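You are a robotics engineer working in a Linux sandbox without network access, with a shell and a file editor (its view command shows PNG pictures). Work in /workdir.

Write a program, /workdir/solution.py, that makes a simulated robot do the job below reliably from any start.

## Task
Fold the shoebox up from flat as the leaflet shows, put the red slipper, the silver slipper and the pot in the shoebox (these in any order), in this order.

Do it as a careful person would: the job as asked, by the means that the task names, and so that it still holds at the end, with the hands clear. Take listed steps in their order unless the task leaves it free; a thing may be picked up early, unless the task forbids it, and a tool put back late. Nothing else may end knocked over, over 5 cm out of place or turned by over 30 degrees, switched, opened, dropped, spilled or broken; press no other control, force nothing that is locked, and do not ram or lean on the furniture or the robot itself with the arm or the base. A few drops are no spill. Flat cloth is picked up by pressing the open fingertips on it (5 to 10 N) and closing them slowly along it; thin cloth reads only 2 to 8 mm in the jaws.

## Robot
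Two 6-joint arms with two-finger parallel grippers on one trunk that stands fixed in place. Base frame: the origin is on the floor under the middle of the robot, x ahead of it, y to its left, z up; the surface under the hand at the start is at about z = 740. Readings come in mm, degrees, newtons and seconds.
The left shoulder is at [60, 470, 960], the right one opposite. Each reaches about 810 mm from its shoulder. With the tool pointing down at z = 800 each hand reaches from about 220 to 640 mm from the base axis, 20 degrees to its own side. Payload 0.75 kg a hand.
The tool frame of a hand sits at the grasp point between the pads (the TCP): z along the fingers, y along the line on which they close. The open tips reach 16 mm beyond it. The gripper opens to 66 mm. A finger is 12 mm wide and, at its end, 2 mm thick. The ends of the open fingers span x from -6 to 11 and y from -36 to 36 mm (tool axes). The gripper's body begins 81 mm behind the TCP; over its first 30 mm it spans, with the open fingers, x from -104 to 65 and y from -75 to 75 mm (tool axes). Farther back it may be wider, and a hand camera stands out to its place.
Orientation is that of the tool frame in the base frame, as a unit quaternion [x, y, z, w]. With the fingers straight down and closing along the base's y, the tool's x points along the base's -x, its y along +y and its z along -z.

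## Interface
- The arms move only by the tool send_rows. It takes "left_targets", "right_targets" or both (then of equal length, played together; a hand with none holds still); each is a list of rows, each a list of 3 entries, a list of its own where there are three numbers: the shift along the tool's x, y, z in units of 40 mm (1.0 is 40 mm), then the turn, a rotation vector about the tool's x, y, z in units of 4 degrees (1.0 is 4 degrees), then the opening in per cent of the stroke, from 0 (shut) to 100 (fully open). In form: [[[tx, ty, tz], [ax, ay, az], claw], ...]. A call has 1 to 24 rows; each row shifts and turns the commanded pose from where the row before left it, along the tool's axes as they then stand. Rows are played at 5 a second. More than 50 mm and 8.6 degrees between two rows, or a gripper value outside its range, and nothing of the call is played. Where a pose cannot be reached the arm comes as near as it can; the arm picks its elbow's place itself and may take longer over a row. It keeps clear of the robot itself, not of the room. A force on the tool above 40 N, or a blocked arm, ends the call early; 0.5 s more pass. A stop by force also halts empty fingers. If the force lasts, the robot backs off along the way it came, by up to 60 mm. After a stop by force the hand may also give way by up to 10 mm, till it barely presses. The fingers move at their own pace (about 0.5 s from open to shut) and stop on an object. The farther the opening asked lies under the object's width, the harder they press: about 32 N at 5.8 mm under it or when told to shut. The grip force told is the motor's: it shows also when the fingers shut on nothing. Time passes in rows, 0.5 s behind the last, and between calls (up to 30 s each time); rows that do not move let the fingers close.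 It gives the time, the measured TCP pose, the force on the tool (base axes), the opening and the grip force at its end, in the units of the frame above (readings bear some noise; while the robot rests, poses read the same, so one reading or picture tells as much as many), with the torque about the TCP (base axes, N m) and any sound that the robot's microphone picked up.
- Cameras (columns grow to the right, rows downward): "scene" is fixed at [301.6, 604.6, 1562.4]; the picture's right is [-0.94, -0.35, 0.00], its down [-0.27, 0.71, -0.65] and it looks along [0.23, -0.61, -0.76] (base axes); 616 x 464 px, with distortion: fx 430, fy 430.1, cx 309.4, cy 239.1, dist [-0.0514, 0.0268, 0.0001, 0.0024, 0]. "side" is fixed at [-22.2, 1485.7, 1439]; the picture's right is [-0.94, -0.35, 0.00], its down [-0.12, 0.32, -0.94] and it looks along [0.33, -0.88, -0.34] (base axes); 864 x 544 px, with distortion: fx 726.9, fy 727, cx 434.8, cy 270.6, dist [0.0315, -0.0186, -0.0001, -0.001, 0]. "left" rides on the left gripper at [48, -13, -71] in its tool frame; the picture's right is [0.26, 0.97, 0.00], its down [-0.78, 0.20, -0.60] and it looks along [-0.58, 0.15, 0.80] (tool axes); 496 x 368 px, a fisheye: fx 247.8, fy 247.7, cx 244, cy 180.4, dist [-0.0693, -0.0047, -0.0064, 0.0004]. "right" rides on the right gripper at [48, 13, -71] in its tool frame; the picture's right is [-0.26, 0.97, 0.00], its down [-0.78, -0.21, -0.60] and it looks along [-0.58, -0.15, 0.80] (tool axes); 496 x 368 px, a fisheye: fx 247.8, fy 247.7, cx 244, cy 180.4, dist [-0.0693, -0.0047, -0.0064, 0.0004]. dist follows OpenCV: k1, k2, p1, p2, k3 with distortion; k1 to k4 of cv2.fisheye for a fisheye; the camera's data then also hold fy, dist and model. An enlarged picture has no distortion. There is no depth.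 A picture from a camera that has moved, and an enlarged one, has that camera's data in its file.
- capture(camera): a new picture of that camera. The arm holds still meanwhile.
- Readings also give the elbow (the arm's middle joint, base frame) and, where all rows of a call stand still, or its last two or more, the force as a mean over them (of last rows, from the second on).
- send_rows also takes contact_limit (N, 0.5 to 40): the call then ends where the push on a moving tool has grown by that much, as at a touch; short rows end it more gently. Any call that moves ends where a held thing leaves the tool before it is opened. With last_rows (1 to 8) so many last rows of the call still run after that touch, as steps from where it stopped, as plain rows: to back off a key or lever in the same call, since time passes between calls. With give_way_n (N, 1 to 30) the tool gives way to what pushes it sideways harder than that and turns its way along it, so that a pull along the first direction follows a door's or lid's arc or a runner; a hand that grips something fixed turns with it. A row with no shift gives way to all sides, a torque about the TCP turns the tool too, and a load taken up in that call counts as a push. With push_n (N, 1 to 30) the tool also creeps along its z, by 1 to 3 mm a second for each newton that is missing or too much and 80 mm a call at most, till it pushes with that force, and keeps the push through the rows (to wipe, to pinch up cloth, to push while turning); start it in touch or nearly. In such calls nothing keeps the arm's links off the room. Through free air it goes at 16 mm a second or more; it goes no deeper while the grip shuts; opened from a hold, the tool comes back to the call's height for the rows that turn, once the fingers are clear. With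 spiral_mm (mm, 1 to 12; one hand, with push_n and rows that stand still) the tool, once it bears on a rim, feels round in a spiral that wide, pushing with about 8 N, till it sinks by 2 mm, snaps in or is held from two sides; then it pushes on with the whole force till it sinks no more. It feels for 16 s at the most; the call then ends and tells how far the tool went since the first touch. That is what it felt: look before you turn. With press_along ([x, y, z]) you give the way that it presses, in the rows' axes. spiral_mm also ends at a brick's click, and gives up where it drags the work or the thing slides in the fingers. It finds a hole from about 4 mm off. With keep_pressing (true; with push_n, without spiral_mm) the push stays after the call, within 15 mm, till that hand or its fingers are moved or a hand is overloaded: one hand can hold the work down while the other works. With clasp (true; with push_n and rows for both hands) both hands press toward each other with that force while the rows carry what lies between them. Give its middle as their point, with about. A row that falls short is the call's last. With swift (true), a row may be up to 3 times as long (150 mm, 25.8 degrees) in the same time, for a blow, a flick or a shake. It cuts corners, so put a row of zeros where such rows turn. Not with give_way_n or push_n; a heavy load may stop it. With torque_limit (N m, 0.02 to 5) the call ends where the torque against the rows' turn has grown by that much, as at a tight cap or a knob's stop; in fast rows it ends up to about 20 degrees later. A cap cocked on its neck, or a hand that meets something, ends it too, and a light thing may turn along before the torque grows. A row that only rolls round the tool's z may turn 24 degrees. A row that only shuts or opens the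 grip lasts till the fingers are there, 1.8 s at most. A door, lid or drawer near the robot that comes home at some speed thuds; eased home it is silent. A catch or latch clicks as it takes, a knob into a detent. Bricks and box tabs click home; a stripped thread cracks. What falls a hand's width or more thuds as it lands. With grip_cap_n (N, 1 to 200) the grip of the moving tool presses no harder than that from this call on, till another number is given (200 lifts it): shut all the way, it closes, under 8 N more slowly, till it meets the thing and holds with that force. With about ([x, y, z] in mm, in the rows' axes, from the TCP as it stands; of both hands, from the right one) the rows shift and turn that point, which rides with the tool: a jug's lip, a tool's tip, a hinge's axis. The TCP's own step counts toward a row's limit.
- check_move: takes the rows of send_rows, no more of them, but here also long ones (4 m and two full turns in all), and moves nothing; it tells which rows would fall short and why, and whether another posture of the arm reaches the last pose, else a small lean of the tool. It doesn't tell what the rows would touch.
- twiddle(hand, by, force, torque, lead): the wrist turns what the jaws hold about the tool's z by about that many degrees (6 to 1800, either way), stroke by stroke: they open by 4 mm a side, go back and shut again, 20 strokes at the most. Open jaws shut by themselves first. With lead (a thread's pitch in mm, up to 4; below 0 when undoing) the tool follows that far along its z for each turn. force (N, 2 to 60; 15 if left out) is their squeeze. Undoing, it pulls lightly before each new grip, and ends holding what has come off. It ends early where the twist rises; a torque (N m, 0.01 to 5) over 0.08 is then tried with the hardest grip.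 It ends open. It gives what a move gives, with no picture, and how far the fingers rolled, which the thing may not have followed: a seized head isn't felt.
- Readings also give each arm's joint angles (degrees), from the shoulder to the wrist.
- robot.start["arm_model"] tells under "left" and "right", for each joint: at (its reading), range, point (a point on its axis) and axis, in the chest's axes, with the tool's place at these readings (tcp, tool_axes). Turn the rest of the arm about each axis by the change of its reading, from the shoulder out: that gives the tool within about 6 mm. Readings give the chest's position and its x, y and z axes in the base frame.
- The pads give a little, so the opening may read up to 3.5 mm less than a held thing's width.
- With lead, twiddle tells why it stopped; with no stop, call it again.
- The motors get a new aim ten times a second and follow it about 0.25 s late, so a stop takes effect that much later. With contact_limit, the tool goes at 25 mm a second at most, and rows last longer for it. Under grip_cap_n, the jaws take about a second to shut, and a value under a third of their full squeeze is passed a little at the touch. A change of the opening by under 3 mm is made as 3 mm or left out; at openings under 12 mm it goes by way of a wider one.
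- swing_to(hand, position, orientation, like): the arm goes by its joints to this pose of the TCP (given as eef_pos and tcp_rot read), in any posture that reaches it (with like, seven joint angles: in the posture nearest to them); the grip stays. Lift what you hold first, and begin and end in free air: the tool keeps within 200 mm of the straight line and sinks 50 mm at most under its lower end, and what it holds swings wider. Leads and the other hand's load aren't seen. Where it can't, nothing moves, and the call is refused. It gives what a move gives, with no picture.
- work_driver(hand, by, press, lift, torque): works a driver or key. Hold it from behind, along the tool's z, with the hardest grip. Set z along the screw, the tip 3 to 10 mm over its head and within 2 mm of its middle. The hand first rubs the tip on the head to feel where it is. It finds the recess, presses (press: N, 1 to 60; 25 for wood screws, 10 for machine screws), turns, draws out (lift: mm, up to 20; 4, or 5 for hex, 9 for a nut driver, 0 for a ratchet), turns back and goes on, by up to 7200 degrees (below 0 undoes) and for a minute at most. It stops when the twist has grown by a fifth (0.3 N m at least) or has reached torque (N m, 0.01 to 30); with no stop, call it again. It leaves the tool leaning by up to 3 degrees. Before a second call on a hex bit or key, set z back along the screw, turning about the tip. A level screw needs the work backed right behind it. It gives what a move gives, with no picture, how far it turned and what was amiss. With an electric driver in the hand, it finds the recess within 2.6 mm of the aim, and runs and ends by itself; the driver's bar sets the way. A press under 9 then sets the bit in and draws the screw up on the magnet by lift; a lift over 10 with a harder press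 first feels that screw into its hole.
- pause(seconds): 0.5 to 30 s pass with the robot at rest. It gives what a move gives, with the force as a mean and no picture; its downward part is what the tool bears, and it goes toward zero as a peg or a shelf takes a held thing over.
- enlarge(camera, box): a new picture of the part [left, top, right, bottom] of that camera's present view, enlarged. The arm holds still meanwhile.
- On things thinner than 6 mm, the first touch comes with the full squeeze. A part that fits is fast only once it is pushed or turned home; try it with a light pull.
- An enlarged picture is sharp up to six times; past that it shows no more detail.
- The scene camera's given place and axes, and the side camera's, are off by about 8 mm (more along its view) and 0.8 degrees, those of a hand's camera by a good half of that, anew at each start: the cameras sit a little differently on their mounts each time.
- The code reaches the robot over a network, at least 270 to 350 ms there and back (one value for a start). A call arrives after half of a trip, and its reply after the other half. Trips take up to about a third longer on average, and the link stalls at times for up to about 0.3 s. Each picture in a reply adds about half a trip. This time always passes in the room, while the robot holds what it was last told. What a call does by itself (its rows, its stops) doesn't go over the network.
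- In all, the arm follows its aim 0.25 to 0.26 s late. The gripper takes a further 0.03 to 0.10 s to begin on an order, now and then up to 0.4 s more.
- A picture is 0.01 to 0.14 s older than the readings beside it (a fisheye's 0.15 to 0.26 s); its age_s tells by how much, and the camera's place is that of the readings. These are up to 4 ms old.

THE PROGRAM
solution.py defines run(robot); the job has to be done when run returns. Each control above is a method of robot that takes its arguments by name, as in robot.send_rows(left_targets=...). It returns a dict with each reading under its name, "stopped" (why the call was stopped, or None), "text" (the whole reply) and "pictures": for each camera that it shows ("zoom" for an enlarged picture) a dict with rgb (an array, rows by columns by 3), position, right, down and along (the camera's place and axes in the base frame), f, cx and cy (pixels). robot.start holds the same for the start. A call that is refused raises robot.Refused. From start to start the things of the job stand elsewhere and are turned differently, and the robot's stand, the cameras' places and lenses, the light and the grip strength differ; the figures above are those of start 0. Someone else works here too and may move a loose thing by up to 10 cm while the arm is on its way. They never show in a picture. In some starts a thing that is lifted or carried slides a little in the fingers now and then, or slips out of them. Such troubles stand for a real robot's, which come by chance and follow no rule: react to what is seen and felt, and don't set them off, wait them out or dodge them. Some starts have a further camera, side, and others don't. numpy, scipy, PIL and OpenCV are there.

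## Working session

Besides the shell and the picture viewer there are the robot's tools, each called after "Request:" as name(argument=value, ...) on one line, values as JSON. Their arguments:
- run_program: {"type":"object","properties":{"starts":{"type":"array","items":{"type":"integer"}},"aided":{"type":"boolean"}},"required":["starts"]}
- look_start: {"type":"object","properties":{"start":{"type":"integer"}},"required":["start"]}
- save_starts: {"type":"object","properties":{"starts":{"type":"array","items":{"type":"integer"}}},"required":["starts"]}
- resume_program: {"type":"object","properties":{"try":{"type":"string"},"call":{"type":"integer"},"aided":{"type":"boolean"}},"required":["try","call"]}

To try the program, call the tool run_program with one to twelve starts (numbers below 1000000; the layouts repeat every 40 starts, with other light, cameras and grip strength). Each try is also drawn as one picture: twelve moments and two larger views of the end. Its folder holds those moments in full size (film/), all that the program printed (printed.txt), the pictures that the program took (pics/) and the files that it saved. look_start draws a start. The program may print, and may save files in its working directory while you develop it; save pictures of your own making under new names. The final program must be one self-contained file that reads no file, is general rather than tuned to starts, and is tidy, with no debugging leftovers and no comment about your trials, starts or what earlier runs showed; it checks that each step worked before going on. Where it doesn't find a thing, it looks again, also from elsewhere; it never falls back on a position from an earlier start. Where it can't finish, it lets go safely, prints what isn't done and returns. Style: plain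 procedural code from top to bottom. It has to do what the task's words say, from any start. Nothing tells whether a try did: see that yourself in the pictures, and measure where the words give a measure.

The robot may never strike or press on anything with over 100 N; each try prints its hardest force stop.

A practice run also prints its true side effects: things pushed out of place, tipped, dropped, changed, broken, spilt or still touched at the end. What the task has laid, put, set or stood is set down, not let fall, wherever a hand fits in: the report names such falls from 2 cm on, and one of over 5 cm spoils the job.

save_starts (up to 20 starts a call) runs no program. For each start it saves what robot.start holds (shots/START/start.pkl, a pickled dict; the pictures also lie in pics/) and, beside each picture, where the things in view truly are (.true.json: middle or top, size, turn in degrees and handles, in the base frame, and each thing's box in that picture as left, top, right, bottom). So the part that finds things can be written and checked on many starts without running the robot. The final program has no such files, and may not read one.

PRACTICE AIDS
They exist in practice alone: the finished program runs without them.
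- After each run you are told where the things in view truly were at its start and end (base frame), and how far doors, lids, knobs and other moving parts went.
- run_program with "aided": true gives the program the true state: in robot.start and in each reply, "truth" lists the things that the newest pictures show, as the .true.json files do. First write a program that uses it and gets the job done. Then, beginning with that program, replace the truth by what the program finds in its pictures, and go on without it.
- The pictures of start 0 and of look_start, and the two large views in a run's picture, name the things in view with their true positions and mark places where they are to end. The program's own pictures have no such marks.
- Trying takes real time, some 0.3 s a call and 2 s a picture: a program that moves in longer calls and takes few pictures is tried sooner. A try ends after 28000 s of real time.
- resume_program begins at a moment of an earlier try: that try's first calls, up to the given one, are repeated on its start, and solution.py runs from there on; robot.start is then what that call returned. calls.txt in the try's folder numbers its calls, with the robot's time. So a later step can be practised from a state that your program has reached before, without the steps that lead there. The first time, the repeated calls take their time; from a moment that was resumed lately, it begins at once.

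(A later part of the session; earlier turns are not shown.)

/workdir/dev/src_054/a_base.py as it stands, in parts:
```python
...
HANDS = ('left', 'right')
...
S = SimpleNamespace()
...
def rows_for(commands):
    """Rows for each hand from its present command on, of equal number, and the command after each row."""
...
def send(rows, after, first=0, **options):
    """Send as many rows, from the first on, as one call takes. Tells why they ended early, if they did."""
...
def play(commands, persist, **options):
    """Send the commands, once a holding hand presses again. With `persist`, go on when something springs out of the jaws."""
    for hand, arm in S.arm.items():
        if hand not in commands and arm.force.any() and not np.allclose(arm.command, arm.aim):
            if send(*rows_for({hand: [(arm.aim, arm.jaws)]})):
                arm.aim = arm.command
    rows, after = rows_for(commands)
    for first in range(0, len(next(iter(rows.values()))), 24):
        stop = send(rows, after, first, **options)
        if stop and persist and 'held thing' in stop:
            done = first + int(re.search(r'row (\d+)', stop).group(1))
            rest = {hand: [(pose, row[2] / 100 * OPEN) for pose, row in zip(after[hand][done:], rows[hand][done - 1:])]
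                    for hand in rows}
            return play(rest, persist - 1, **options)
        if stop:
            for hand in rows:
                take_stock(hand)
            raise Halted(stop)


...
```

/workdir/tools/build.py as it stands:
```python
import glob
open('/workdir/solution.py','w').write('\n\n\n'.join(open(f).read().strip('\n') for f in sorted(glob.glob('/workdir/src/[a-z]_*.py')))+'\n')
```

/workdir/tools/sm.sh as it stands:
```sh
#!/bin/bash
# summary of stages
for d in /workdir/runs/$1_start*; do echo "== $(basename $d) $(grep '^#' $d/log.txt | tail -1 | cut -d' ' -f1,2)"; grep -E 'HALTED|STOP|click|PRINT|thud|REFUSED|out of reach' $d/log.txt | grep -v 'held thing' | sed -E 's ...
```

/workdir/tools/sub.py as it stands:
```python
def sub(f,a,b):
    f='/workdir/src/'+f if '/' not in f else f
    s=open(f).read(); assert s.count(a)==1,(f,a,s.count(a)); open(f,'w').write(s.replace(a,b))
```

Request:
run_program(starts=[2017,17,2011,103,112,125,134], aided=true)

```text
start 2017: the program ran to its end; ended at 816 s after 379 calls; force stops 0; side effects: none; picture: runs/074_start2017/film.png
truly, at the start (base frame, mm): shoebox middle [280.0, 46.0, 741.0], turned 85.0 degrees; red slipper middle [348.0, 356.0, 758.0], turned -121.0 degrees; shoebox inside top [276.0, 47.0, 742.0], turned 85.0 degrees; silver slipper middle [296.0, -268.0, 758.0], turned -4.0 degrees; pot middle [426.0, -240.0, 759.0], turned -64.0 degrees; shoebox right outer wall middle [292.0, 180.0, 741.0], turned to 0.0 degrees (shut 90.0, open 0.0); shoebox right front ear middle [395.0, 175.0, 741.0], turned to 0.0 degrees (shut 90.0, open 0.0); shoebox right wall top middle [295.0, 211.0, 741.0], turned to 0.0 degrees (shut 90.0, open 0.0);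 shoebox front wall middle [385.0, 37.0, 741.0], turned to 0.0 degrees (shut 90.0, open 0.0); shoebox right inner wall middle [298.0, 241.0, 741.0], turned to 0.0 degrees (shut 90.0, open 0.0); shoebox right back ear middle [190.0, 193.0, 741.0], turned to 0.0 degrees (shut 90.0, open 0.0); shoebox back wall middle [176.0, 56.0, 741.0], turned to -0.0 degrees (shut 90.0, open 0.0); shoebox left inner wall middle [263.0, -149.0, 741.0], turned to 0.0 degrees (shut 90.0, open 0.0); shoebox left wall top middle [266.0, -118.0, 741.0], turned to 0.0 degrees (shut 90.0, open 0.0); shoebox leaflet middle [607.0, 87.0, 873.0], turned -92.0 degrees; shoebox left front ear middle [371.0, -100.0, 741.0], turned to 0.0 degrees (shut 90.0, open 0.0)
truly, at the end (base frame, mm): shoebox middle [339.0, -22.0, 741.0], turned 99.0 degrees; red slipper middle [328.0, 28.0, 760.0], turned -80.0 degrees; shoebox inside top [335.0, -23.0, 742.0], turned 99.0 degrees; silver slipper middle [341.0, -41.0, 760.0], turned -80.0 degrees; pot middle [347.0, -90.0, 761.0], turned -65.0 degrees; shoebox left wall top middle [356.0, -125.0, 798.0], turned to 88.4 degrees (shut 90.0, open 0.0); shoebox left back ear middle [314.0, -131.0, 768.0], turned to 89.6 degrees (shut 90.0, open 0.0); shoebox left outer wall middle [356.0, -127.0, 770.0], turned to 89.5 degrees (shut 90.0, open 0.0); shoebox left inner wall middle [355.0, -122.0, 770.0], turned to 90.8 degrees (shut 90.0, open 0.0); shoebox left front ear middle [397.0, -118.0, 768.0], turned to 89.6 degrees (shut 90.0, open 0.0); shoebox right wall top middle [323.0, 80.0, 798.0], turned to 88.4 degrees (shut 90.0, open 0.0); shoebox right front ear middle [364.0, 87.0, 768.0], turned to 89.6 degrees (shut 90.0, open 0.0); shoebox right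 outer wall middle [322.0, 82.0, 770.0], turned to 89.5 degrees (shut 90.0, open 0.0); shoebox right inner wall middle [323.0, 77.0, 770.0], turned to 90.9 degrees (shut 90.0, open 0.0); shoebox right back ear middle [281.0, 73.0, 768.0], turned to 89.6 degrees (shut 90.0, open 0.0); shoebox back wall middle [264.0, -35.0, 770.0], turned to 89.4 degrees (shut 90.0, open 0.0)
truly, parts that move: shoebox right outer wall turns from 90 (shut) to 0 (open) degrees: 0 at the start, -0.3 to 90.4 on the way, 89.5 at the end; shoebox right front ear turns from 90 (shut) to 0 (open) degrees: 0 at the start, -73.2 to 158.6 on the way, 89.6 at the end; shoebox right wall top turns from 90 (shut) to 0 (open) degrees: 0 at the start, -0.2 to 103.4 on the way, 88.4 at the end; shoebox front wall turns from 90 (shut) to 0 (open) degrees: 0 at the start, 0 to 162.6 on the way, 89.9 at the end; shoebox right inner wall turns from 90 (shut) to 0 (open) degrees: 0 at the start, 0 to 106.5 on the way, 90.9 at the end; shoebox right back ear turns from 90 (shut) to 0 (open) degrees: 0 at the start, -71.5 to 160.1 on the way, 89.6 at the end; shoebox back wall turns from 90 (shut) to 0 (open) degrees: -0 at the start, -0 to 161.7 on the way, 89.4 at the end; shoebox left inner wall turns from 90 (shut) to 0 (open) degrees: 0 at the start, 0 to 105.9 on the way, 90.8 at the end

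start 17: the program ran to its end; ended at 867 s after 414 calls; force stops 1, the hardest at 40 N; side effects: none; picture: runs/074_start17/film.png
truly, at the start (base frame, mm): shoebox middle [280.0, 46.0, 741.0], turned 85.0 degrees; red slipper middle [348.0, 356.0, 758.0], turned -121.0 degrees; shoebox inside top [276.0, 47.0, 742.0], turned 85.0 degrees; silver slipper middle [296.0, -268.0, 758.0], turned -5.0 degrees; pot middle [426.0, -241.0, 759.0], turned -64.0 degrees; shoebox left front ear middle [371.0, -100.0, 741.0], turned to 0.0 degrees (shut 90.0, open 0.0); shoebox left wall top middle [266.0, -118.0, 741.0], turned to 0.0 degrees (shut 90.0, open 0.0); shoebox left outer wall middle [269.0, -88.0, 741.0], turned to 0.0 degrees (shut 90.0, open 0.0); shoebox left inner wall middle [263.0, -149.0, 741.0], turned to 0.0 degrees (shut 90.0, open 0.0); shoebox front wall middle [385.0, 37.0, 741.0], turned to 0.0 degrees (shut 90.0, open 0.0); shoebox left back ear middle [166.0, -82.0, 741.0], turned to 0.0 degrees (shut 90.0, open 0.0); shoebox right outer wall middle [292.0, 180.0, 741.0], turned to 0.0 degrees (shut 90.0, open 0.0); shoebox right front ear middle [395.0, 174.0, 741.0], turned to 0.0 degrees (shut 90.0, open 0.0); shoebox right wall top middle [295.0, 211.0, 741.0], turned to 0.0 degrees (shut 90.0, open 0.0); shoebox right inner wall middle [298.0, 241.0, 741.0], turned to 0.0 degrees (shut 90.0, open 0.0); shoebox right back ear middle [190.0, 193.0, 741.0], turned to 0.0 degrees (shut 90.0, open 0.0)
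truly, at the end (base frame, mm): shoebox middle [349.0, -22.0, 741.0], turned 98.0 degrees; red slipper middle [339.0, 29.0, 760.0], turned -82.0 degrees; shoebox inside top [345.0, -22.0, 742.0], turned 98.0 degrees; silver slipper middle [350.0, -36.0, 760.0], turned -83.0 degrees; pot middle [358.0, -88.0, 761.0], turned -67.0 degrees; shoebox left wall top middle [364.0, -125.0, 798.0], turned to 87.8 degrees (shut 90.0, open 0.0); shoebox left back ear middle [322.0, -130.0, 769.0], turned to 89.6 degrees (shut 90.0, open 0.0); shoebox left outer wall middle [364.0, -127.0, 770.0], turned to 89.5 degrees (shut 90.0, open 0.0); shoebox left inner wall middle [363.0, -122.0, 770.0], turned to 91.5 degrees (shut 90.0, open 0.0); shoebox left front ear middle [405.0, -118.0, 768.0], turned to 89.6 degrees (shut 90.0, open 0.0); shoebox right wall top middle [334.0, 81.0, 798.0], turned to 87.9 degrees (shut 90.0, open 0.0); shoebox right outer wall middle [334.0, 83.0, 770.0], turned to 89.5 degrees (shut 90.0, open 0.0); shoebox right front ear middle [376.0, 87.0, 768.0], turned to 89.6 degrees (shut 90.0, open 0.0); shoebox right inner wall middle [335.0, 78.0, 770.0], turned to 91.4 degrees (shut 90.0, open 0.0); shoebox right back ear middle [293.0, 75.0, 769.0], turned to 89.6 degrees (shut 90.0, open 0.0); shoebox back wall middle [273.0, -33.0, 770.0], turned to 89.2 degrees (shut 90.0, open 0.0)
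truly, parts that move: shoebox left front ear turns from 90 (shut) to 0 (open) degrees: 0 at the start, -72.6 to 158.5 on the way, 89.6 at the end; shoebox left wall top turns from 90 (shut) to 0 (open) degrees: 0 at the start, 0 to 104.1 on the way, 87.8 at the end; shoebox left outer wall turns from 90 (shut) to 0 (open) degrees: 0 at the start, -0.1 to 90.4 on the way, 89.5 at the end; shoebox left inner wall turns from 90 (shut) to 0 (open) degrees: 0 at the start, 0 to 106.5 on the way, 91.5 at the end; shoebox front wall turns from 90 (shut) to 0 (open) degrees: 0 at the start, 0 to 162.5 on the way, 89.7 at the end; shoebox left back ear turns from 90 (shut) to 0 (open) degrees: 0 at the start, -72.1 to 160.4 on the way, 89.6 at the end; shoebox right outer wall turns from 90 (shut) to 0 (open) degrees: 0 at the start, -0.3 to 90.4 on the way, 89.5 at the end; shoebox right front ear turns from 90 (shut) to 0 (open) degrees: 0 at the start, -72.6 to 159.8 on the way, 89.6 at the end

start 2011: the program ran to its end; ended at 769 s after 373 calls; force stops 0; side effects: none; picture: runs/074_start2011/film.png
truly, at the start (base frame, mm): shoebox middle [437.0, 50.0, 741.0], turned -109.0 degrees; red slipper middle [344.0, 379.0, 758.0], turned 8.0 degrees; shoebox inside top [441.0, 48.0, 742.0], turned -109.0 degrees; silver slipper middle [391.0, -279.0, 758.0], turned 146.0 degrees; pot middle [564.0, -240.0, 759.0], turned -81.0 degrees; shoebox right inner wall middle [374.0, -136.0, 741.0], turned to 0.0 degrees (shut 90.0, open 0.0); shoebox right wall top middle [384.0, -107.0, 741.0], turned to 0.0 degrees (shut 90.0, open 0.0); shoebox right outer wall middle [394.0, -78.0, 741.0], turned to 0.0 degrees (shut 90.0, open 0.0); shoebox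 right back ear middle [490.0, -114.0, 741.0], turned to 0.0 degrees (shut 90.0, open 0.0); shoebox right front ear middle [295.0, -47.0, 741.0], turned to 0.0 degrees (shut 90.0, open 0.0); shoebox back wall middle [536.0, 16.0, 741.0], turned to 0.0 degrees (shut 90.0, open 0.0); shoebox front wall middle [338.0, 83.0, 741.0], turned to 0.0 degrees (shut 90.0, open 0.0); shoebox left front ear middle [384.0, 213.0, 741.0], turned to 0.0 degrees (shut 90.0, open 0.0); shoebox left outer wall middle [481.0, 177.0, 741.0], turned to 0.0 degrees (shut 90.0, open 0.0); shoebox left wall top middle [491.0, 206.0, 741.0], turned to 0.0 degrees (shut 90.0, open 0.0); shoebox left inner wall middle [500.0, 235.0, 741.0], turned to 0.0 degrees (shut 90.0, open 0.0)
truly, at the end (base frame, mm): shoebox middle [363.0, 4.0, 741.0], turned -84.0 degrees; red slipper middle [358.0, 56.0, 760.0], turned 97.0 degrees; shoebox inside top [367.0, 5.0, 742.0], turned -84.0 degrees; silver slipper middle [361.0, -9.0, 760.0], turned 98.0 degrees; pot middle [367.0, -59.0, 761.0], turned -85.0 degrees; shoebox left wall top middle [351.0, 107.0, 798.0], turned to 88.9 degrees (shut 90.0, open 0.0); shoebox right wall top middle [374.0, -99.0, 798.0], turned to 89.4 degrees (shut 90.0, open 0.0); shoebox right front ear middle [332.0, -103.0, 768.0], turned to 89.6 degrees (shut 90.0, open 0.0); shoebox left outer wall middle [351.0, 110.0, 770.0], turned to 89.5 degrees (shut 90.0, open 0.0); shoebox right outer wall middle [374.0, -101.0, 770.0], turned to 89.5 degrees (shut 90.0, open 0.0); shoebox left inner wall middle [352.0, 104.0, 770.0], turned to 90.3 degrees (shut 90.0, open 0.0); shoebox left back ear middle [393.0, 112.0, 768.0], turned to 89.6 degrees (shut 90.0, open 0.0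); shoebox right inner wall middle [374.0, -96.0, 770.0], turned to 89.9 degrees (shut 90.0, open 0.0); shoebox left front ear middle [310.0, 103.0, 768.0], turned to 89.6 degrees (shut 90.0, open 0.0); shoebox right back ear middle [415.0, -94.0, 768.0], turned to 89.6 degrees (shut 90.0, open 0.0); shoebox front wall middle [287.0, -4.0, 770.0], turned to 89.4 degrees (shut 90.0, open 0.0)
truly, parts that move: shoebox right inner wall turns from 90 (shut) to 0 (open) degrees: 0 at the start, 0 to 107.1 on the way, 89.9 at the end; shoebox right wall top turns from 90 (shut) to 0 (open) degrees: 0 at the start, 0 to 103.9 on the way, 89.4 at the end; shoebox right outer wall turns from 90 (shut) to 0 (open) degrees: 0 at the start, -0.1 to 90.4 on the way, 89.5 at the end; shoebox right back ear turns from 90 (shut) to 0 (open) degrees: 0 at the start, -73.4 to 158.7 on the way, 89.6 at the end; shoebox right front ear turns from 90 (shut) to 0 (open) degrees: 0 at the start, -72.4 to 160.1 on the way, 89.6 at the end; shoebox back wall turns from 90 (shut) to 0 (open) degrees: 0 at the start, 0 to 162.9 on the way, 90 at the end; shoebox front wall turns from 90 (shut) to 0 (open) degrees: 0 at the start, 0 to 162 on the way, 89.4 at the end; shoebox left front ear turns from 90 (shut) to 0 (open) degrees: 0 at the start, -72.4 to 159.5 on the way, 89.6 at the end

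start 103: the program ran to its end; ended at 785 s after 372 calls; force stops 0; side effects: none; picture: runs/074_start103/film.png
truly, at the start (base frame, mm): shoebox middle [395.0, 52.0, 741.0], turned -105.0 degrees; red slipper middle [323.0, 389.0, 758.0], turned -164.0 degrees; shoebox inside top [398.0, 51.0, 742.0], turned -105.0 degrees; silver slipper middle [329.0, -257.0, 758.0], turned -104.0 degrees; pot middle [440.0, -243.0, 759.0], turned -106.0 degrees; shoebox right inner wall middle [343.0, -136.0, 741.0], turned to 0.0 degrees (shut 90.0, open 0.0); shoebox right wall top middle [351.0, -107.0, 741.0], turned to 0.0 degrees (shut 90.0, open 0.0); shoebox right outer wall middle [359.0, -77.0, 741.0], turned to 0.0 degrees (shut 90.0, open 0.0); shoebox right back ear middle [458.0, -108.0, 741.0], turned to 0.0 degrees (shut 90.0, open 0.0); shoebox right front ear middle [259.0, -53.0, 741.0], turned to 0.0 degrees (shut 90.0, open 0.0); shoebox front wall middle [294.0, 80.0, 741.0], turned to 0.0 degrees (shut 90.0, open 0.0); shoebox left front ear middle [332.0, 212.0, 741.0], turned to 0.0 degrees (shut 90.0, open 0.0); shoebox left outer wall middle [430.0, 182.0, 741.0], turned to 0.0 degrees (shut 90.0, open 0.0); shoebox left wall top middle [438.0, 212.0, 741.0], turned to 0.0 degrees (shut 90.0, open 0.0); shoebox left inner wall middle [446.0, 241.0, 741.0], turned to 0.0 degrees (shut 90.0, open 0.0); shoebox back wall middle [495.0, 25.0, 741.0], turned to 0.0 degrees (shut 90.0, open 0.0)
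truly, at the end (base frame, mm): shoebox middle [358.0, -15.0, 741.0], turned -83.0 degrees; red slipper middle [350.0, 37.0, 760.0], turned -83.0 degrees; shoebox inside top [362.0, -15.0, 742.0], turned -83.0 degrees; silver slipper middle [360.0, -29.0, 760.0], turned -84.0 degrees; pot middle [365.0, -82.0, 761.0], turned -109.0 degrees; shoebox right wall top middle [371.0, -118.0, 798.0], turned to 89.3 degrees (shut 90.0, open 0.0); shoebox right front ear middle [329.0, -123.0, 768.0], turned to 89.6 degrees (shut 90.0, open 0.0); shoebox right outer wall middle [371.0, -121.0, 770.0], turned to 89.5 degrees (shut 90.0, open 0.0); shoebox right inner wall middle [370.0, -115.0, 770.0], turned to 89.9 degrees (shut 90.0, open 0.0); shoebox left wall top middle [346.0, 88.0, 798.0], turned to 88.0 degrees (shut 90.0, open 0.0); shoebox right back ear middle [412.0, -113.0, 768.0], turned to 89.6 degrees (shut 90.0, open 0.0); shoebox left outer wall middle [346.0, 90.0, 770.0], turned to 89.5 degrees (shut 90.0, open 0.0); shoebox left back ear middle [388.0, 93.0, 768.0], turned to 89.6 degrees (shut 90.0, open 0.0); shoebox left inner wall middle [347.0, 85.0, 770.0], turned to 91.2 degrees (shut 90.0, open 0.0); shoebox left front ear middle [305.0, 83.0, 768.0], turned to 89.6 degrees (shut 90.0, open 0.0); shoebox front wall middle [283.0, -24.0, 770.0], turned to 89.4 degrees (shut 90.0, open 0.0)
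truly, parts that move: shoebox right inner wall turns from 90 (shut) to 0 (open) degrees: 0 at the start, 0 to 102.1 on the way, 89.9 at the end; shoebox right wall top turns from 90 (shut) to 0 (open) degrees: 0 at the start, 0 to 103.7 on the way, 89.3 at the end; shoebox right outer wall turns from 90 (shut) to 0 (open) degrees: 0 at the start, -0.1 to 90.4 on the way, 89.5 at the end; shoebox right back ear turns from 90 (shut) to 0 (open) degrees: 0 at the start, -74.4 to 159.5 on the way, 89.6 at the end; shoebox right front ear turns from 90 (shut) to 0 (open) degrees: 0 at the start, -72.6 to 160.2 on the way, 89.6 at the end; shoebox front wall turns from 90 (shut) to 0 (open) degrees: 0 at the start, 0 to 162.2 on the way, 89.4 at the end; shoebox left front ear turns from 90 (shut) to 0 (open) degrees: 0 at the start, -72.6 to 159.1 on the way, 89.6 at the end; shoebox left outer wall turns from 90 (shut) to 0 (open) degrees: 0 at the start, -0.1 to 90.4 on the way, 89.5 at the end

start 112: the program ran to its end; ended at 734 s after 358 calls; force stops 0; side effects: none; picture: runs/074_start112/film.png
truly, at the start (base frame, mm): shoebox middle [447.0, -32.0, 741.0], turned -65.0 degrees; red slipper middle [403.0, 311.0, 758.0], turned -89.0 degrees; shoebox inside top [451.0, -31.0, 742.0], turned -65.0 degrees; silver slipper middle [364.0, -329.0, 758.0], turned 162.0 degrees; pot middle [559.0, -290.0, 759.0], turned -87.0 degrees; shoebox right front ear middle [411.0, -201.0, 741.0], turned to 0.0 degrees (shut 90.0, open 0.0); shoebox front wall middle [352.0, -76.0, 741.0], turned to 0.0 degrees (shut 90.0, open 0.0); shoebox right outer wall middle [503.0, -155.0, 741.0], turned to 0.0 degrees (shut 90.0, open 0.0); shoebox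 right wall top middle [516.0, -183.0, 741.0], turned to 0.0 degrees (shut 90.0, open 0.0); shoebox left outer wall middle [391.0, 90.0, 741.0], turned to 0.0 degrees (shut 90.0, open 0.0); shoebox left front ear middle [296.0, 50.0, 741.0], turned to 0.0 degrees (shut 90.0, open 0.0); shoebox left wall top middle [378.0, 118.0, 741.0], turned to 0.0 degrees (shut 90.0, open 0.0); shoebox right inner wall middle [529.0, -210.0, 741.0], turned to 0.0 degrees (shut 90.0, open 0.0); shoebox left inner wall middle [365.0, 145.0, 741.0], turned to 0.0 degrees (shut 90.0, open 0.0); shoebox left back ear middle [483.0, 136.0, 741.0], turned to 0.0 degrees (shut 90.0, open 0.0); shoebox right back ear middle [598.0, -115.0, 741.0], turned to 0.0 degrees (shut 90.0, open 0.0)
truly, at the end (base frame, mm): shoebox middle [363.0, -7.0, 741.0], turned -82.0 degrees; red slipper middle [357.0, 45.0, 760.0], turned -80.0 degrees; shoebox inside top [367.0, -6.0, 742.0], turned -82.0 degrees; silver slipper middle [363.0, -22.0, 760.0], turned 96.0 degrees; pot middle [374.0, -76.0, 761.0], turned -90.0 degrees; shoebox right wall top middle [378.0, -110.0, 798.0], turned to 90.6 degrees (shut 90.0, open 0.0); shoebox right front ear middle [337.0, -116.0, 768.0], turned to 89.7 degrees (shut 90.0, open 0.0); shoebox right outer wall middle [378.0, -112.0, 770.0], turned to 89.5 degrees (shut 90.0, open 0.0); shoebox left wall top middle [348.0, 96.0, 798.0], turned to 90.1 degrees (shut 90.0, open 0.0); shoebox right inner wall middle [378.0, -107.0, 770.0], turned to 88.6 degrees (shut 90.0, open 0.0); shoebox right back ear middle [419.0, -103.0, 768.0], turned to 89.6 degrees (shut 90.0, open 0.0); shoebox left outer wall middle [347.0, 98.0, 770.0], turned to 89.5 degrees (shut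 90.0, open 0.0); shoebox left back ear middle [389.0, 102.0, 768.0], turned to 89.6 degrees (shut 90.0, open 0.0); shoebox left inner wall middle [348.0, 93.0, 770.0], turned to 89.2 degrees (shut 90.0, open 0.0); shoebox left front ear middle [307.0, 89.0, 768.0], turned to 89.7 degrees (shut 90.0, open 0.0); shoebox front wall middle [288.0, -18.0, 770.0], turned to 90.6 degrees (shut 90.0, open 0.0)
truly, parts that move: shoebox right front ear turns from 90 (shut) to 0 (open) degrees: 0 at the start, -72.8 to 159.5 on the way, 89.7 at the end; shoebox front wall turns from 90 (shut) to 0 (open) degrees: 0 at the start, 0 to 162.3 on the way, 90.6 at the end; shoebox right outer wall turns from 90 (shut) to 0 (open) degrees: 0 at the start, -0.1 to 90.4 on the way, 89.5 at the end; shoebox right wall top turns from 90 (shut) to 0 (open) degrees: 0 at the start, 0 to 103.5 on the way, 90.6 at the end; shoebox left outer wall turns from 90 (shut) to 0 (open) degrees: 0 at the start, -0.1 to 90.4 on the way, 89.5 at the end; shoebox left front ear turns from 90 (shut) to 0 (open) degrees: 0 at the start, -72.8 to 159.4 on the way, 89.7 at the end; shoebox left wall top turns from 90 (shut) to 0 (open) degrees: 0 at the start, 0 to 101.1 on the way, 90.1 at the end; shoebox right inner wall turns from 90 (shut) to 0 (open) degrees: 0 at the start, 0 to 101.2 on the way, 88.6 at the end

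start 125: the program ran to its end; ended at 855 s after 408 calls; force stops 1, the hardest at 40 N; side effects: none; picture: runs/074_start125/film.png
truly, at the start (base frame, mm): shoebox middle [454.0, 1.0, 741.0], turned -75.0 degrees; red slipper middle [435.0, 325.0, 758.0], turned 174.0 degrees; shoebox inside top [457.0, 2.0, 742.0], turned -75.0 degrees; silver slipper middle [388.0, -284.0, 758.0], turned -93.0 degrees; pot middle [575.0, -290.0, 759.0], turned -94.0 degrees; shoebox left front ear middle [318.0, 107.0, 741.0], turned to 0.0 degrees (shut 90.0, open 0.0); shoebox left outer wall middle [418.0, 131.0, 741.0], turned to 0.0 degrees (shut 90.0, open 0.0); shoebox left wall top middle [410.0, 161.0, 741.0], turned to 0.0 degrees (shut 90.0, open 0.0); shoebox left inner wall middle [402.0, 190.0, 741.0], turned to 0.0 degrees (shut 90.0, open 0.0); shoebox front wall middle [353.0, -26.0, 741.0], turned to 0.0 degrees (shut 90.0, open 0.0); shoebox right front ear middle [390.0, -159.0, 741.0], turned to 0.0 degrees (shut 90.0, open 0.0); shoebox left back ear middle [517.0, 161.0, 741.0], turned to 0.0 degrees (shut 90.0, open 0.0); shoebox right inner wall middle [505.0, -187.0, 741.0], turned to 0.0 degrees (shut 90.0, open 0.0); shoebox right wall top middle [497.0, -158.0, 741.0], turned to 0.0 degrees (shut 90.0, open 0.0); shoebox right outer wall middle [489.0, -128.0, 741.0], turned to 0.0 degrees (shut 90.0, open 0.0); shoebox back wall middle [554.0, 29.0, 741.0], turned to 0.0 degrees (shut 90.0, open 0.0)
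truly, at the end (base frame, mm): shoebox middle [370.0, -3.0, 741.0], turned -85.0 degrees; red slipper middle [367.0, 46.0, 760.0], turned 95.0 degrees; shoebox inside top [374.0, -2.0, 742.0], turned -85.0 degrees; silver slipper middle [371.0, -18.0, 760.0], turned -85.0 degrees; pot middle [377.0, -75.0, 761.0], turned -98.0 degrees; shoebox right wall top middle [379.0, -106.0, 798.0], turned to 87.8 degrees (shut 90.0, open 0.0); shoebox left wall top middle [361.0, 101.0, 798.0], turned to 88.6 degrees (shut 90.0, open 0.0); shoebox right front ear middle [337.0, -109.0, 768.0], turned to 89.6 degrees (shut 90.0, open 0.0); shoebox right outer wall middle [379.0, -108.0, 770.0], turned to 89.5 degrees (shut 90.0, open 0.0); shoebox left outer wall middle [361.0, 103.0, 770.0], turned to 89.5 degrees (shut 90.0, open 0.0); shoebox right inner wall middle [378.0, -103.0, 770.0], turned to 91.5 degrees (shut 90.0, open 0.0); shoebox left front ear middle [319.0, 97.0, 768.0], turned to 89.6 degrees (shut 90.0, open 0.0); shoebox left inner wall middle [361.0, 98.0, 770.0], turned to 90.7 degrees (shut 90.0, open 0.0); shoebox left back ear middle [403.0, 104.0, 768.0], turned to 89.6 degrees (shut 90.0, open 0.0); shoebox right back ear middle [420.0, -102.0, 768.0], turned to 89.6 degrees (shut 90.0, open 0.0); shoebox front wall middle [294.0, -9.0, 770.0], turned to 89.4 degrees (shut 90.0, open 0.0)
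truly, parts that move: shoebox left front ear turns from 90 (shut) to 0 (open) degrees: 0 at the start, -72.5 to 160.2 on the way, 89.6 at the end; shoebox left outer wall turns from 90 (shut) to 0 (open) degrees: 0 at the start, -0.1 to 90.4 on the way, 89.5 at the end; shoebox left wall top turns from 90 (shut) to 0 (open) degrees: 0 at the start, 0 to 104.2 on the way, 88.6 at the end; shoebox left inner wall turns from 90 (shut) to 0 (open) degrees: 0 at the start, -0.1 to 104.2 on the way, 90.7 at the end; shoebox front wall turns from 90 (shut) to 0 (open) degrees: 0 at the start, 0 to 162.1 on the way, 89.4 at the end; shoebox right front ear turns from 90 (shut) to 0 (open) degrees: 0 at the start, -72.5 to 159.5 on the way, 89.6 at the end; shoebox left back ear turns from 90 (shut) to 0 (open) degrees: 0 at the start, -73.8 to 158.7 on the way, 89.6 at the end; shoebox right inner wall turns from 90 (shut) to 0 (open) degrees: 0 at the start, 0 to 105.9 on the way, 91.5 at the end

start 134: the program ran to its end; ended at 786 s after 368 calls; force stops 0; side effects: none; picture: runs/074_start134/film.png
truly, at the start (base frame, mm): shoebox middle [409.0, -24.0, 741.0], turned -98.0 degrees; red slipper middle [313.0, 264.0, 758.0], turned 107.0 degrees; shoebox inside top [413.0, -25.0, 742.0], turned -98.0 degrees; silver slipper middle [395.0, -360.0, 758.0], turned -151.0 degrees; pot middle [513.0, -342.0, 759.0], turned -77.0 degrees; shoebox front wall middle [306.0, -10.0, 741.0], turned to 0.0 degrees (shut 90.0, open 0.0); shoebox left front ear middle [326.0, 126.0, 741.0], turned to 0.0 degrees (shut 90.0, open 0.0); shoebox left outer wall middle [428.0, 109.0, 741.0], turned to 0.0 degrees (shut 90.0, open 0.0); shoebox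 left wall top middle [432.0, 139.0, 741.0], turned to 0.0 degrees (shut 90.0, open 0.0); shoebox left inner wall middle [436.0, 169.0, 741.0], turned to 0.0 degrees (shut 90.0, open 0.0); shoebox right inner wall middle [382.0, -218.0, 741.0], turned to 0.0 degrees (shut 90.0, open 0.0); shoebox right wall top middle [387.0, -188.0, 741.0], turned to 0.0 degrees (shut 90.0, open 0.0); shoebox right outer wall middle [391.0, -158.0, 741.0], turned to 0.0 degrees (shut 90.0, open 0.0); shoebox back wall middle [513.0, -39.0, 741.0], turned to 0.0 degrees (shut 90.0, open 0.0); shoebox left back ear middle [530.0, 98.0, 741.0], turned to 0.0 degrees (shut 90.0, open 0.0); shoebox right front ear middle [288.0, -147.0, 741.0], turned to 0.0 degrees (shut 90.0, open 0.0)
truly, at the end (base frame, mm): shoebox middle [359.0, -6.0, 741.0], turned -82.0 degrees; red slipper middle [354.0, 42.0, 760.0], turned 97.0 degrees; shoebox inside top [363.0, -5.0, 742.0], turned -82.0 degrees; silver slipper middle [361.0, -21.0, 760.0], turned -82.0 degrees; pot middle [369.0, -78.0, 761.0], turned -79.0 degrees; shoebox left wall top middle [346.0, 97.0, 798.0], turned to 89.5 degrees (shut 90.0, open 0.0); shoebox right wall top middle [373.0, -109.0, 798.0], turned to 88.5 degrees (shut 90.0, open 0.0); shoebox right front ear middle [331.0, -114.0, 768.0], turned to 89.6 degrees (shut 90.0, open 0.0); shoebox left outer wall middle [345.0, 99.0, 770.0], turned to 89.5 degrees (shut 90.0, open 0.0); shoebox right outer wall middle [373.0, -111.0, 770.0], turned to 89.5 degrees (shut 90.0, open 0.0); shoebox left back ear middle [387.0, 102.0, 768.0], turned to 89.6 degrees (shut 90.0, open 0.0); shoebox left inner wall middle [346.0, 94.0, 770.0], turned to 89.8 degrees (shut 90.0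, open 0.0); shoebox right inner wall middle [372.0, -106.0, 770.0], turned to 90.8 degrees (shut 90.0, open 0.0); shoebox left front ear middle [304.0, 91.0, 768.0], turned to 89.6 degrees (shut 90.0, open 0.0); shoebox right back ear middle [414.0, -103.0, 768.0], turned to 89.6 degrees (shut 90.0, open 0.0); shoebox front wall middle [284.0, -16.0, 770.0], turned to 89.5 degrees (shut 90.0, open 0.0)
truly, parts that move: shoebox front wall turns from 90 (shut) to 0 (open) degrees: 0 at the start, 0 to 162.7 on the way, 89.5 at the end; shoebox left front ear turns from 90 (shut) to 0 (open) degrees: 0 at the start, -73.7 to 160.1 on the way, 89.6 at the end; shoebox left outer wall turns from 90 (shut) to 0 (open) degrees: 0 at the start, -0.1 to 90.4 on the way, 89.5 at the end; shoebox left wall top turns from 90 (shut) to 0 (open) degrees: 0 at the start, 0 to 103.9 on the way, 89.5 at the end; shoebox left inner wall turns from 90 (shut) to 0 (open) degrees: 0 at the start, 0 to 106.8 on the way, 89.8 at the end; shoebox right inner wall turns from 90 (shut) to 0 (open) degrees: 0 at the start, 0 to 98.7 on the way, 90.8 at the end; shoebox right wall top turns from 90 (shut) to 0 (open) degrees: 0 at the start, 0 to 101 on the way, 88.5 at the end; shoebox right outer wall turns from 90 (shut) to 0 (open) degrees: 0 at the start, -0.1 to 90.4 on the way, 89.5 at the end
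```

```bash
cd /workdir && bash tools/sm.sh 074 | cut -c1-230; for d in runs/074_start*; do echo $d $(grep -c "loosen_edge:.* swin" $d/log.txt) eased $(grep -c "meet_edge:1117" $d/log.txt); done; grep -n -B8 -A3 STOP runs/074_start17/log.txt runs/074_start125/log.txt | cut -c1-220
```

```text
== 074_start103 #372 785s
#260 546s roll_end:1215 R[-2 -2 -2] F[ 4 11 17] o8.1/5 [360_-23_6.6] RWT=90 RIW=91 click, click
#299 633s roll_end:1215 L[-3 1 -2] F[ 4 -13 15] o9.3/4 [359_-22_6.4] LWT=88 LIW=92 click, click
 [354.2 -12.4 7.2] [358 -15 6.8] FW=89 BW=90 LFE=90 LBE=90 RFE=90 RBE=90 LOW=90 LWT=88 LIW=91 ROW=90 RWT=89 RIW=90
== 074_start112 #358 734s
#285 586s roll_end:1215 L[-2 2 -1] F[-3 -1 15] o9.6/4 [365_-15_8.3] LWT=90 LIW=90 click, click
 [360.7 -11.3 8.1] [363 -7 8.3] FW=91 BW=90 LFE=90 LBE=90 RFE=90 RBE=90 LOW=90 LWT=90 LIW=89 ROW=90 RWT=91 RIW=89
== 074_start125 #408 855s
#272 573s roll_end:1215 R[-3 -1 -0] F[-4 6 20] o9.0/5 [370_-10_4.8] RWT=88 RIW=92 click, click
#273 574s roll_end:1216 R[-2 -4 0] F[-2 -3 7] o19.0/0 STOP row 4 (left hand): the force on the tool passed its limit at 40 N (the readings are from 
< do_step @273 HALTED row 4 (left hand): the force on the tool passed its limit at 40 N (the readings are from [370 -10 4.8] FW=89 BW=89 LFE=90 LBE=88 RFE=90 RBE=90 LWT=1
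#335 704s roll_end:1215 L[-2 2 -2] F[ 3 -11 17] o8.7/3 [371_-7_4.8] LWT=89 LIW=92 click, click
 [375.2 -3. 5.2] [370 -3 4.9] FW=89 BW=90 LFE=90 LBE=90 RFE=90 RBE=90 LOW=90 LWT=89 LIW=91 ROW=90 RWT=88 RIW=92
== 074_start134 #368 786s
#256 542s roll_end:1215 R[-3 -1 -3] F[ 4 14 17] o8.4/4 [361_-15_7.1] RWT=88 RIW=92 click, click
#295 629s roll_end:1215 L[-2 2 -0] F[ 1 -7 14] o10.1/4 [359_-13_7.0] LWT=90 LIW=91 click, click
 [361. -0.7 8.3] [359 -6 7.7] FW=90 BW=90 LFE=90 LBE=90 RFE=90 RBE=90 LOW=90 LWT=90 LIW=90 ROW=90 RWT=88 RIW=91
== 074_start17 #414 867s
#173 344s drag_box:1376 L[-0 5 -0] F[-3 2 7] o3.2/1 R[ 7 -14 0] F[2 4 2] o3.2/0 [340_-34_-179.6] BW=86 RIW=1 STOP row 22 (right hand): the force on the tool passed its li
< drag_box @173 HALTED row 22 (right hand): the force on the tool passed its limit at 40 N (the readings are fro [340 -34 -179.6] FW=89 BW=86 LFE=-36 LBE=-35 RFE=-36 RBE=
< do_step @173 HALTED row 22 (right hand): the force on the tool passed its limit at 40 N (the readings are fro [340 -34 -179.6] FW=89 BW=86 LFE=-36 LBE=-35 RFE=-36 RBE=-
#301 628s roll_end:1216 R[-2 -4 -1] F[-6 -8 11] o18.9/0 [348_-28_-172.2] LIW=92 click, click
#341 714s roll_end:1215 L[-3 7 -2] F[-5 3 18] o8.7/5 [346_-20_-172.6] RWT=88 RIW=92 click, click
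 [347. -19.6 8.5] [349 -22 -171.7] FW=90 BW=89 LFE=90 LBE=90 RFE=90 RBE=90 LOW=90 LWT=88 LIW=92 ROW=90 RWT=88 RIW=91
== 074_start2011 #373 769s
#259 532s roll_end:1215 R[-2 -0 -2] F[ 4 14 16] o7.9/4 [364_-3_6.3] RWT=90 RIW=91 click, click
#300 618s roll_end:1215 L[-3 1 -2] F[ 4 -13 16] o9.0/3 [364_-1_6.3] LWT=89 LIW=92 click, click
 [360.5 0.7 6.3] [363 4 6.3] FW=89 BW=90 LFE=90 LBE=90 RFE=90 RBE=90 LOW=90 LWT=89 LIW=90 ROW=90 RWT=89 RIW=90
== 074_start2017 #379 816s
#267 573s roll_end:1215 R[-2 -0 -1] F[-2 6 11] o9.0/5 [341_-32_-170.6] RBE=90 LWT=88 LIW=92 click, click
 [337. -21.2 9.5] [339 -22 -170.6] FW=90 BW=89 LFE=90 LBE=90 RFE=90 RBE=90 LOW=90 LWT=88 LIW=91 ROW=90 RWT=88 RIW=91
runs/074_start103 4 eased 0
runs/074_start112 4 eased 0
runs/074_start125 4 eased 0
runs/074_start134 4 eased 0
runs/074_start17 4 eased 0
runs/074_start2011 4 eased 0
runs/074_start2017 4 eased 0
runs/074_start17/log.txt-197-#165 324s drag_box:1367  L[-0  1 -3] F[-0  0 -4] o3.1/0 [374_-97_-159.8]  
runs/074_start17/log.txt-198-#166 327s drag_box:1367 swin   
runs/074_start17/log.txt-199-#167 329s drag_box:1367 swin   
runs/074_start17/log.txt-200-#168 331s press_on:1100 swin   
runs/074_start17/log.txt-201-#169 333s press_on:1100  R[ 1 -1  0] F[7 3 1] o3.4/0   
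runs/074_start17/log.txt-202-#170 335s press_on:1100 swin [374_-97_-159.7]  
runs/074_start17/log.txt-203-#171 337s press_on:1102  L[-1 -1  1] F[ 1 -2  3] o3.1/0 R[2 0 1] F[2 2 2] o3.4/0   
runs/074_start17/log.txt-204-#172 338s press_on:1103  L[-2  1 -1] F[ 1  1 10] o3.2/1 R[1 0 0] F[3 0 7] o3.4/0 [373_-97_-159.7]  
runs/074_start17/log.txt:205:#173 344s drag_box:1376  L[-0  5 -0] F[-3  2  7] o3.2/1 R[  7 -14   0] F[2 4 2] o3.2/0 [340_-34_-179.6] BW=86 RIW=1 STOP stopped in row 22 (right hand): the force on the tool passed its limit
runs/074_start17/log.txt-206-< drag_box @173 HALTED stopped in row 22 (right hand): the force on the tool passed its limit at 40 N (the readings are fro [340 -34 -179.6] FW=89 BW=86 LFE=-36 LBE=-35 RFE=-36 RBE=-35 LWT=1 
runs/074_start17/log.txt-207-< do_step @173 HALTED stopped in row 22 (right hand): the force on the tool passed its limit at 40 N (the readings are fro [340 -34 -179.6] FW=89 BW=86 LFE=-36 LBE=-35 RFE=-36 RBE=-35 LWT=1 R
runs/074_start17/log.txt-208-#174 345s let_go:346  L[ 2 -2  2] F[-1  1  2] o30.3/0 [340_-33_-179.2]  
--
runs/074_start17/log.txt-356-#287 586s raise_panel:1144  R[0 1 1] F[ 0 -4 14] o66.0/2   
runs/074_start17/log.txt-357-#288 592s raise_panel:1159  R[  7 -54 -15] F[-6 -7  1] o65.8/0 LOW=38 LWT=13 LIW=12  
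runs/074_start17/log.txt-358-#289 595s raise_panel:1159  R[-1  2 -0] F[-6 -9 -0] o26.2/1 [347_-28_-173.0] LFE=90 LOW=85 LWT=7 LIW=6  
runs/074_start17/log.txt-359-#290 599s raise_end:1196  R[1 2 1] F[ 7  8 -1] o26.0/0 LFE=88 LOW=46 LWT=24 LIW=1  
runs/074_start17/log.txt-360-#291 602s roll_end:1203  R[-1  0 -0] F[-0  1  2] o60.4/0   
runs/074_start17/log.txt-361-#292 608s roll_end:1205  R[2 0 0] F[-4 -4  3] o53.0/0 LFE=90 LBE=90 LOW=90 LWT=71 LIW=10  
runs/074_start17/log.txt-362-#293 613s roll_end:1205  R[0 2 1] F[-5 -6  3] o39.3/0 LWT=102 LIW=26  
runs/074_start17/log.txt-363-#294 616s roll_end:1205  R[-0  2  2] F[-5 -7  4] o22.3/1 LWT=104 LIW=57  
runs/074_start17/log.txt:364:#295 619s roll_end:1213  R[2 2 0] F[-4 -4  2] o8.5/3 [348_-28_-172.4] LWT=72 LIW=106 STOP stopped in row 4 (right hand): the held thing left the tool; the commanded pose is now the measured  
runs/074_start17/log.txt-365-#296 620s roll_end:1213  L[-1  0 -1] F[ 0 -1 16] o4.1/0 [348_-28_-172.2]  
runs/074_start17/log.txt-366-#297 621s roll_end:1213  R[2 1 1] F[ 7 11 -1] o8.3/3   
runs/074_start17/log.txt:367:#298 622s roll_end:1215  R[ 1  0 13] F[-4 -4 -2] o8.0/2 LWT=84 LIW=97 STOP stopped in row 1 (right hand): the held thing left the tool; the commanded pose is now the measured  
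runs/074_start17/log.txt-368-#299 623s roll_end:1215  L[-1  0 -1] F[ 2 -1 18] o4.1/0   
runs/074_start17/log.txt-369-#300 626s roll_end:1215  R[-4 -1 -1] F[-1  9 14] o8.8/5 [348_-28_-172.5] LWT=88 LIW=93  
runs/074_start17/log.txt-370-#301 628s roll_end:1216  R[-2 -4 -1] F[-6 -8 11] o18.9/0 [348_-28_-172.2] LIW=92  click, click
--
runs/074_start17/log.txt-401-#328 674s raise_panel:1144  L[-0 -1  1] F[-2  7 18] o66.0/0 [348_-28_-172.6]  
runs/074_start17/log.txt-402-#329 680s raise_panel:1159  L[ -7  54 -13] F[-5  8  1] o66.0/0 ROW=41 RWT=10 RIW=9  
runs/074_start17/log.txt-403-#330 683s raise_panel:1159  L[-0 -1  0] F[-6 10 -1] o26.2/0 ROW=84 RWT=7 RIW=6  
runs/074_start17/log.txt-404-#331 687s raise_end:1196  L[-1 -1 -2] F[ 6 -9 -2] o26.0/0 ROW=45 RWT=23 RIW=1  
runs/074_start17/log.txt-405-#332 690s roll_end:1203  L[-3  1 -0] F[-2  1  3] o60.4/0   
runs/074_start17/log.txt-406-#333 696s roll_end:1205  L[ 0  2 -0] F[-6  8  4] o55.1/0 [348_-28_-172.7] RFE=90 ROW=90 RWT=70 RIW=10  
runs/074_start17/log.txt-407-#334 701s roll_end:1205  L[-1 -2  2] F[-5  5  4] o40.1/1 ROW=89 RWT=101 RIW=25  
runs/074_start17/log.txt-408-#335 704s roll_end:1205  L[ 0 -2  2] F[-6  8  4] o23.5/1 [348_-28_-172.5] ROW=90 RWT=104 RIW=57  
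runs/074_start17/log.txt:409:#336 706s roll_end:1213  L[ 1 -1 -1] F[ 4 -5  1] o12.1/0 [348_-28_-172.8] RWT=73 RIW=106 STOP stopped in row 5 (left hand): the held thing left the tool; the commanded pose is now the measure
runs/074_start17/log.txt:410:#337 708s roll_end:1213  R[-1 -0 -1] F[-2 -3  3] o3.2/0 [348_-28_-173.0] RWT=72 STOP stopped in row 1 (left hand): the held thing left the tool; the commanded pose is now the measured o 
runs/074_start17/log.txt-411-#338 708s roll_end:1213  L[ 0  0 -1] F[  8 -14  -4] o7.8/2 [348_-27_-172.5] RWT=78 RIW=103  
runs/074_start17/log.txt:412:#339 710s roll_end:1215  L[-1  5 10] F[ 4 -6  2] o8.0/3 [347_-22_-172.6] RWT=87 RIW=93 STOP stopped in row 1 (left hand): the held thing left the tool; the commanded pose is now the measured 
runs/074_start17/log.txt-413-#340 711s roll_end:1215  R[-1  0 -0] F[-2 -1  0] o3.2/0   
runs/074_start17/log.txt-414-#341 714s roll_end:1215  L[-3  7 -2] F[-5  3 18] o8.7/5 [346_-20_-172.6] RWT=88 RIW=92  click, click
runs/074_start17/log.txt-415-#342 716s roll_end:1216  L[-0  5 -1] F[-5  7  9] o18.9/0 [349_-26_-172.4] RIW=91  
--
runs/074_start125/log.txt-309-#258 528s raise_panel:1144  R[0 1 2] F[-3 -5 16] o66.0/0   
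runs/074_start125/log.txt-310-#259 534s raise_panel:1159  R[  5 -53 -13] F[-6 -7  0] o66.0/0 [370_-10_4.8] LFE=90 ROW=39 RWT=12 RIW=11  
runs/074_start125/log.txt-311-#260 537s raise_panel:1159  R[-1  3 -0] F[-4 -5  0] o25.6/0 RBE=90 ROW=85 RWT=7 RIW=6  
runs/074_start125/log.txt-312-#261 542s raise_end:1196  R[-0  0 -1] F[ 7  8 -2] o25.5/0 RBE=88 ROW=46 RWT=23 RIW=1  
runs/074_start125/log.txt-313-#262 545s roll_end:1203  R[-0 -1 -0] F[ 0 -1  3] o60.5/0   
runs/074_start125/log.txt-314-#263 550s roll_end:1205  R[ 2 -1  2] F[-6 -6  3] o56.0/0 RBE=90 ROW=90 RWT=69 RIW=10  
runs/074_start125/log.txt-315-#264 556s roll_end:1205  R[1 2 3] F[-5 -4  3] o39.0/0 ROW=89 RWT=101 RIW=25  
runs/074_start125/log.txt-316-#265 558s roll_end:1205  R[0 2 3] F[-5 -6  3] o24.4/0 ROW=90 RWT=102 RIW=58  
runs/074_start125/log.txt:317:#266 561s roll_end:1213  R[-0  1  2] F[ 1  2 -0] o8.7/2 [370_-10_4.7] RWT=73 RIW=106 STOP stopped in row 5 (right hand): the held thing left the tool; the commanded pose is now the measured 
runs/074_start125/log.txt-318-#267 562s roll_end:1213  L[-2 -1 -2] F[ 3 -4 17] o3.7/0   
runs/074_start125/log.txt-319-#268 563s roll_end:1213  R[-0  1  2] F[ 4  7 -2] o8.7/1   
runs/074_start125/log.txt-320-#269 566s roll_end:1215  R[-3 -1 -0] F[-2  8 17] o9.2/3 [370_-11_4.8] BW=89 RWT=85 RIW=95  
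runs/074_start125/log.txt-321-#270 568s roll_end:1216  R[-1 -3  0] F[-6 -6 14] o18.5/0 [370_-10_4.8] RIW=94  
runs/074_start125/log.txt-322-#271 570s roll_end:1213  R[-0  0 -6] F[ 8 11 -6] o8.0/2 [370_-10_4.7] RWT=86  
runs/074_start125/log.txt-323-#272 573s roll_end:1215  R[-3 -1 -0] F[-4  6 20] o9.0/5 [370_-10_4.8] RWT=88 RIW=92  click, click
runs/074_start125/log.txt:324:#273 574s roll_end:1216  R[-2 -4  0] F[-2 -3  7] o19.0/0  STOP stopped in row 4 (left hand): the force on the tool passed its limit at 40 N (the readings are from  
runs/074_start125/log.txt-325-< do_step @273 HALTED stopped in row 4 (left hand): the force on the tool passed its limit at 40 N (the readings are from  [370 -10 4.8] FW=89 BW=89 LFE=90 LBE=88 RFE=90 RBE=90 LWT=1 ROW=90 
runs/074_start125/log.txt-326-#274 575s let_go:346  L[-2 -1 -2] F[ 3 -4 20] o3.7/0   
runs/074_start125/log.txt-327-#275 577s let_go:346  R[ 1 -1  1] F[ 2 -0  3] o29.8/0   
--
runs/074_start125/log.txt-392-#324 666s raise_panel:1144  L[ 1 -0  1] F[-1  4 16] o66.0/0 [371_-8_4.9]  
runs/074_start125/log.txt-393-#325 671s raise_panel:1159  L[ -4  52 -13] F[-6  7  0] o66.0/0 LOW=42 LWT=10 LIW=9  
runs/074_start125/log.txt-394-#326 674s raise_panel:1159  L[ 0 -3  0] F[-6  7 -0] o26.6/0 LBE=89 LOW=85 LWT=8 LIW=6  
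runs/074_start125/log.txt-395-#327 679s raise_end:1196  L[2 0 1] F[ 7 -8 -2] o26.5/0 LOW=46 LWT=24 LIW=1  
runs/074_start125/log.txt-396-#328 682s roll_end:1203  L[-0  1 -2] F[ 2 -0  2] o60.5/0   
runs/074_start125/log.txt-397-#329 688s roll_end:1205  L[ 1  0 -0] F[-4  5  4] o53.2/0 LBE=90 LOW=90 LWT=71 LIW=11  
runs/074_start125/log.txt-398-#330 693s roll_end:1205  L[ 1 -2  1] F[-4  5  3] o39.4/0 LWT=104 LIW=21  
runs/074_start125/log.txt-399-#331 696s roll_end:1205  L[ 2 -1  2] F[-5  7  4] o21.4/3 LIW=57  
runs/074_start125/log.txt:400:#332 698s roll_end:1213  L[2 1 1] F[ 4 -3  0] o7.3/5 [371_-8_4.7] LWT=76 LIW=104 STOP stopped in row 5 (left hand): the held thing left the tool; the commanded pose is now the measured o 
runs/074_start125/log.txt-401-#333 700s roll_end:1213  R[-2  0  0] F[ 4  3 20] o3.9/1 [371_-8_4.8] LWT=85 LIW=94  
runs/074_start125/log.txt-402-#334 701s roll_end:1213  L[2 1 1] F[ 4 -3 -3] o8.1/2 LWT=86  
runs/074_start125/log.txt-403-#335 704s roll_end:1215  L[-2  2 -2] F[  3 -11  17] o8.7/3 [371_-7_4.8] LWT=89 LIW=92  click, click
```

```bash
cd /workdir && python - <<'EOF'
import sys; sys.path.insert(0,'tools')
from sub import sub
sub('a_base.py','''    for hand, arm in S.arm.items():
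        if hand not in commands and arm.force.any() and not np.allclose(arm.command, arm.aim):
            if send(*rows_for({hand: [(arm.aim, arm.jaws)]})):
                arm.aim = arm.command
''','''    for hand in HANDS * 2:
        arm = S.arm[hand]
        if hand not in commands and arm.force.any() and not np.allclose(arm.command, arm.aim):
            stop = send(*rows_for({hand: [(arm.aim, arm.jaws)]}))
            if stop and 'held thing' not in stop:
                arm.aim = arm.command
''')
EOF
python tools/build.py && python tools/lint.py solution.py; wc -l solution.py; cp solution.py dev/sol_075.py; diff dev/sol_068.py solution.py
```

```text
unused top: ['run']
{'reply': [2, 3], 'heard': [3, 1], 'place': [6, 33], 'inside_table': [1, 5], 'off_leaflet': [1, 7], 'folds': [5, 25], 'caution': [2, 1], 'arm': [1, 47], 'robot': [1, 5], 'things': [1, 10], 'box_seen': [4, 2], 'doubt': [3, 4]}
lines 1662 max 128 >130: 0 >120: 32
1661 solution.py
279c279,280
<     for hand, arm in S.arm.items():
---
>     for hand in HANDS * 2:
>         arm = S.arm[hand]
281c282,283
<             if send(*rows_for({hand: [(arm.aim, arm.jaws)]})):
---
>             stop = send(*rows_for({hand: [(arm.aim, arm.jaws)]}))
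>             if stop and 'held thing' not in stop:
1107c1109,1110
<     """Set the outer fingertip on the table beside a raw edge and slide it against that edge."""
---
>     """Set the outer fingertip on the table beside a raw edge and slide it against that edge.
>     Pushed away from its arm, the fingertip may wedge on the table; then it is eased up till it slides."""
1112c1115,1121
<     move(hand, at(7, 0), at(7, 0, -7 * W), at(6, 0, -5 * W), at(-2, 0, -5 * W - 10 * out), mm=2.5)
---
>     move(hand, at(7, 0), at(7, 0, -7 * W), mm=2.5)
>     level, press = max(0, fingertip(hand, out)[1]), 5
>     move(hand, at(6, level, -press * W), at(1.5, level, -press * W - 7 * out), mm=2.5)
>     while press > -7 and fingertip(hand, out)[0] > edge + 3.5:
>         press -= 3
>         move(hand, at(1.5, level, -press * W - 8 * out))
>     move(hand, at(-2, level, -max(press, 2) * W - 10 * out), mm=2.5)
1114c1123
<         move(hand, at(-3, 0, -3 * W - 13 * out), wait=1)
---
>         move(hand, at(-3, level, -3 * W - 13 * out), wait=1)
```

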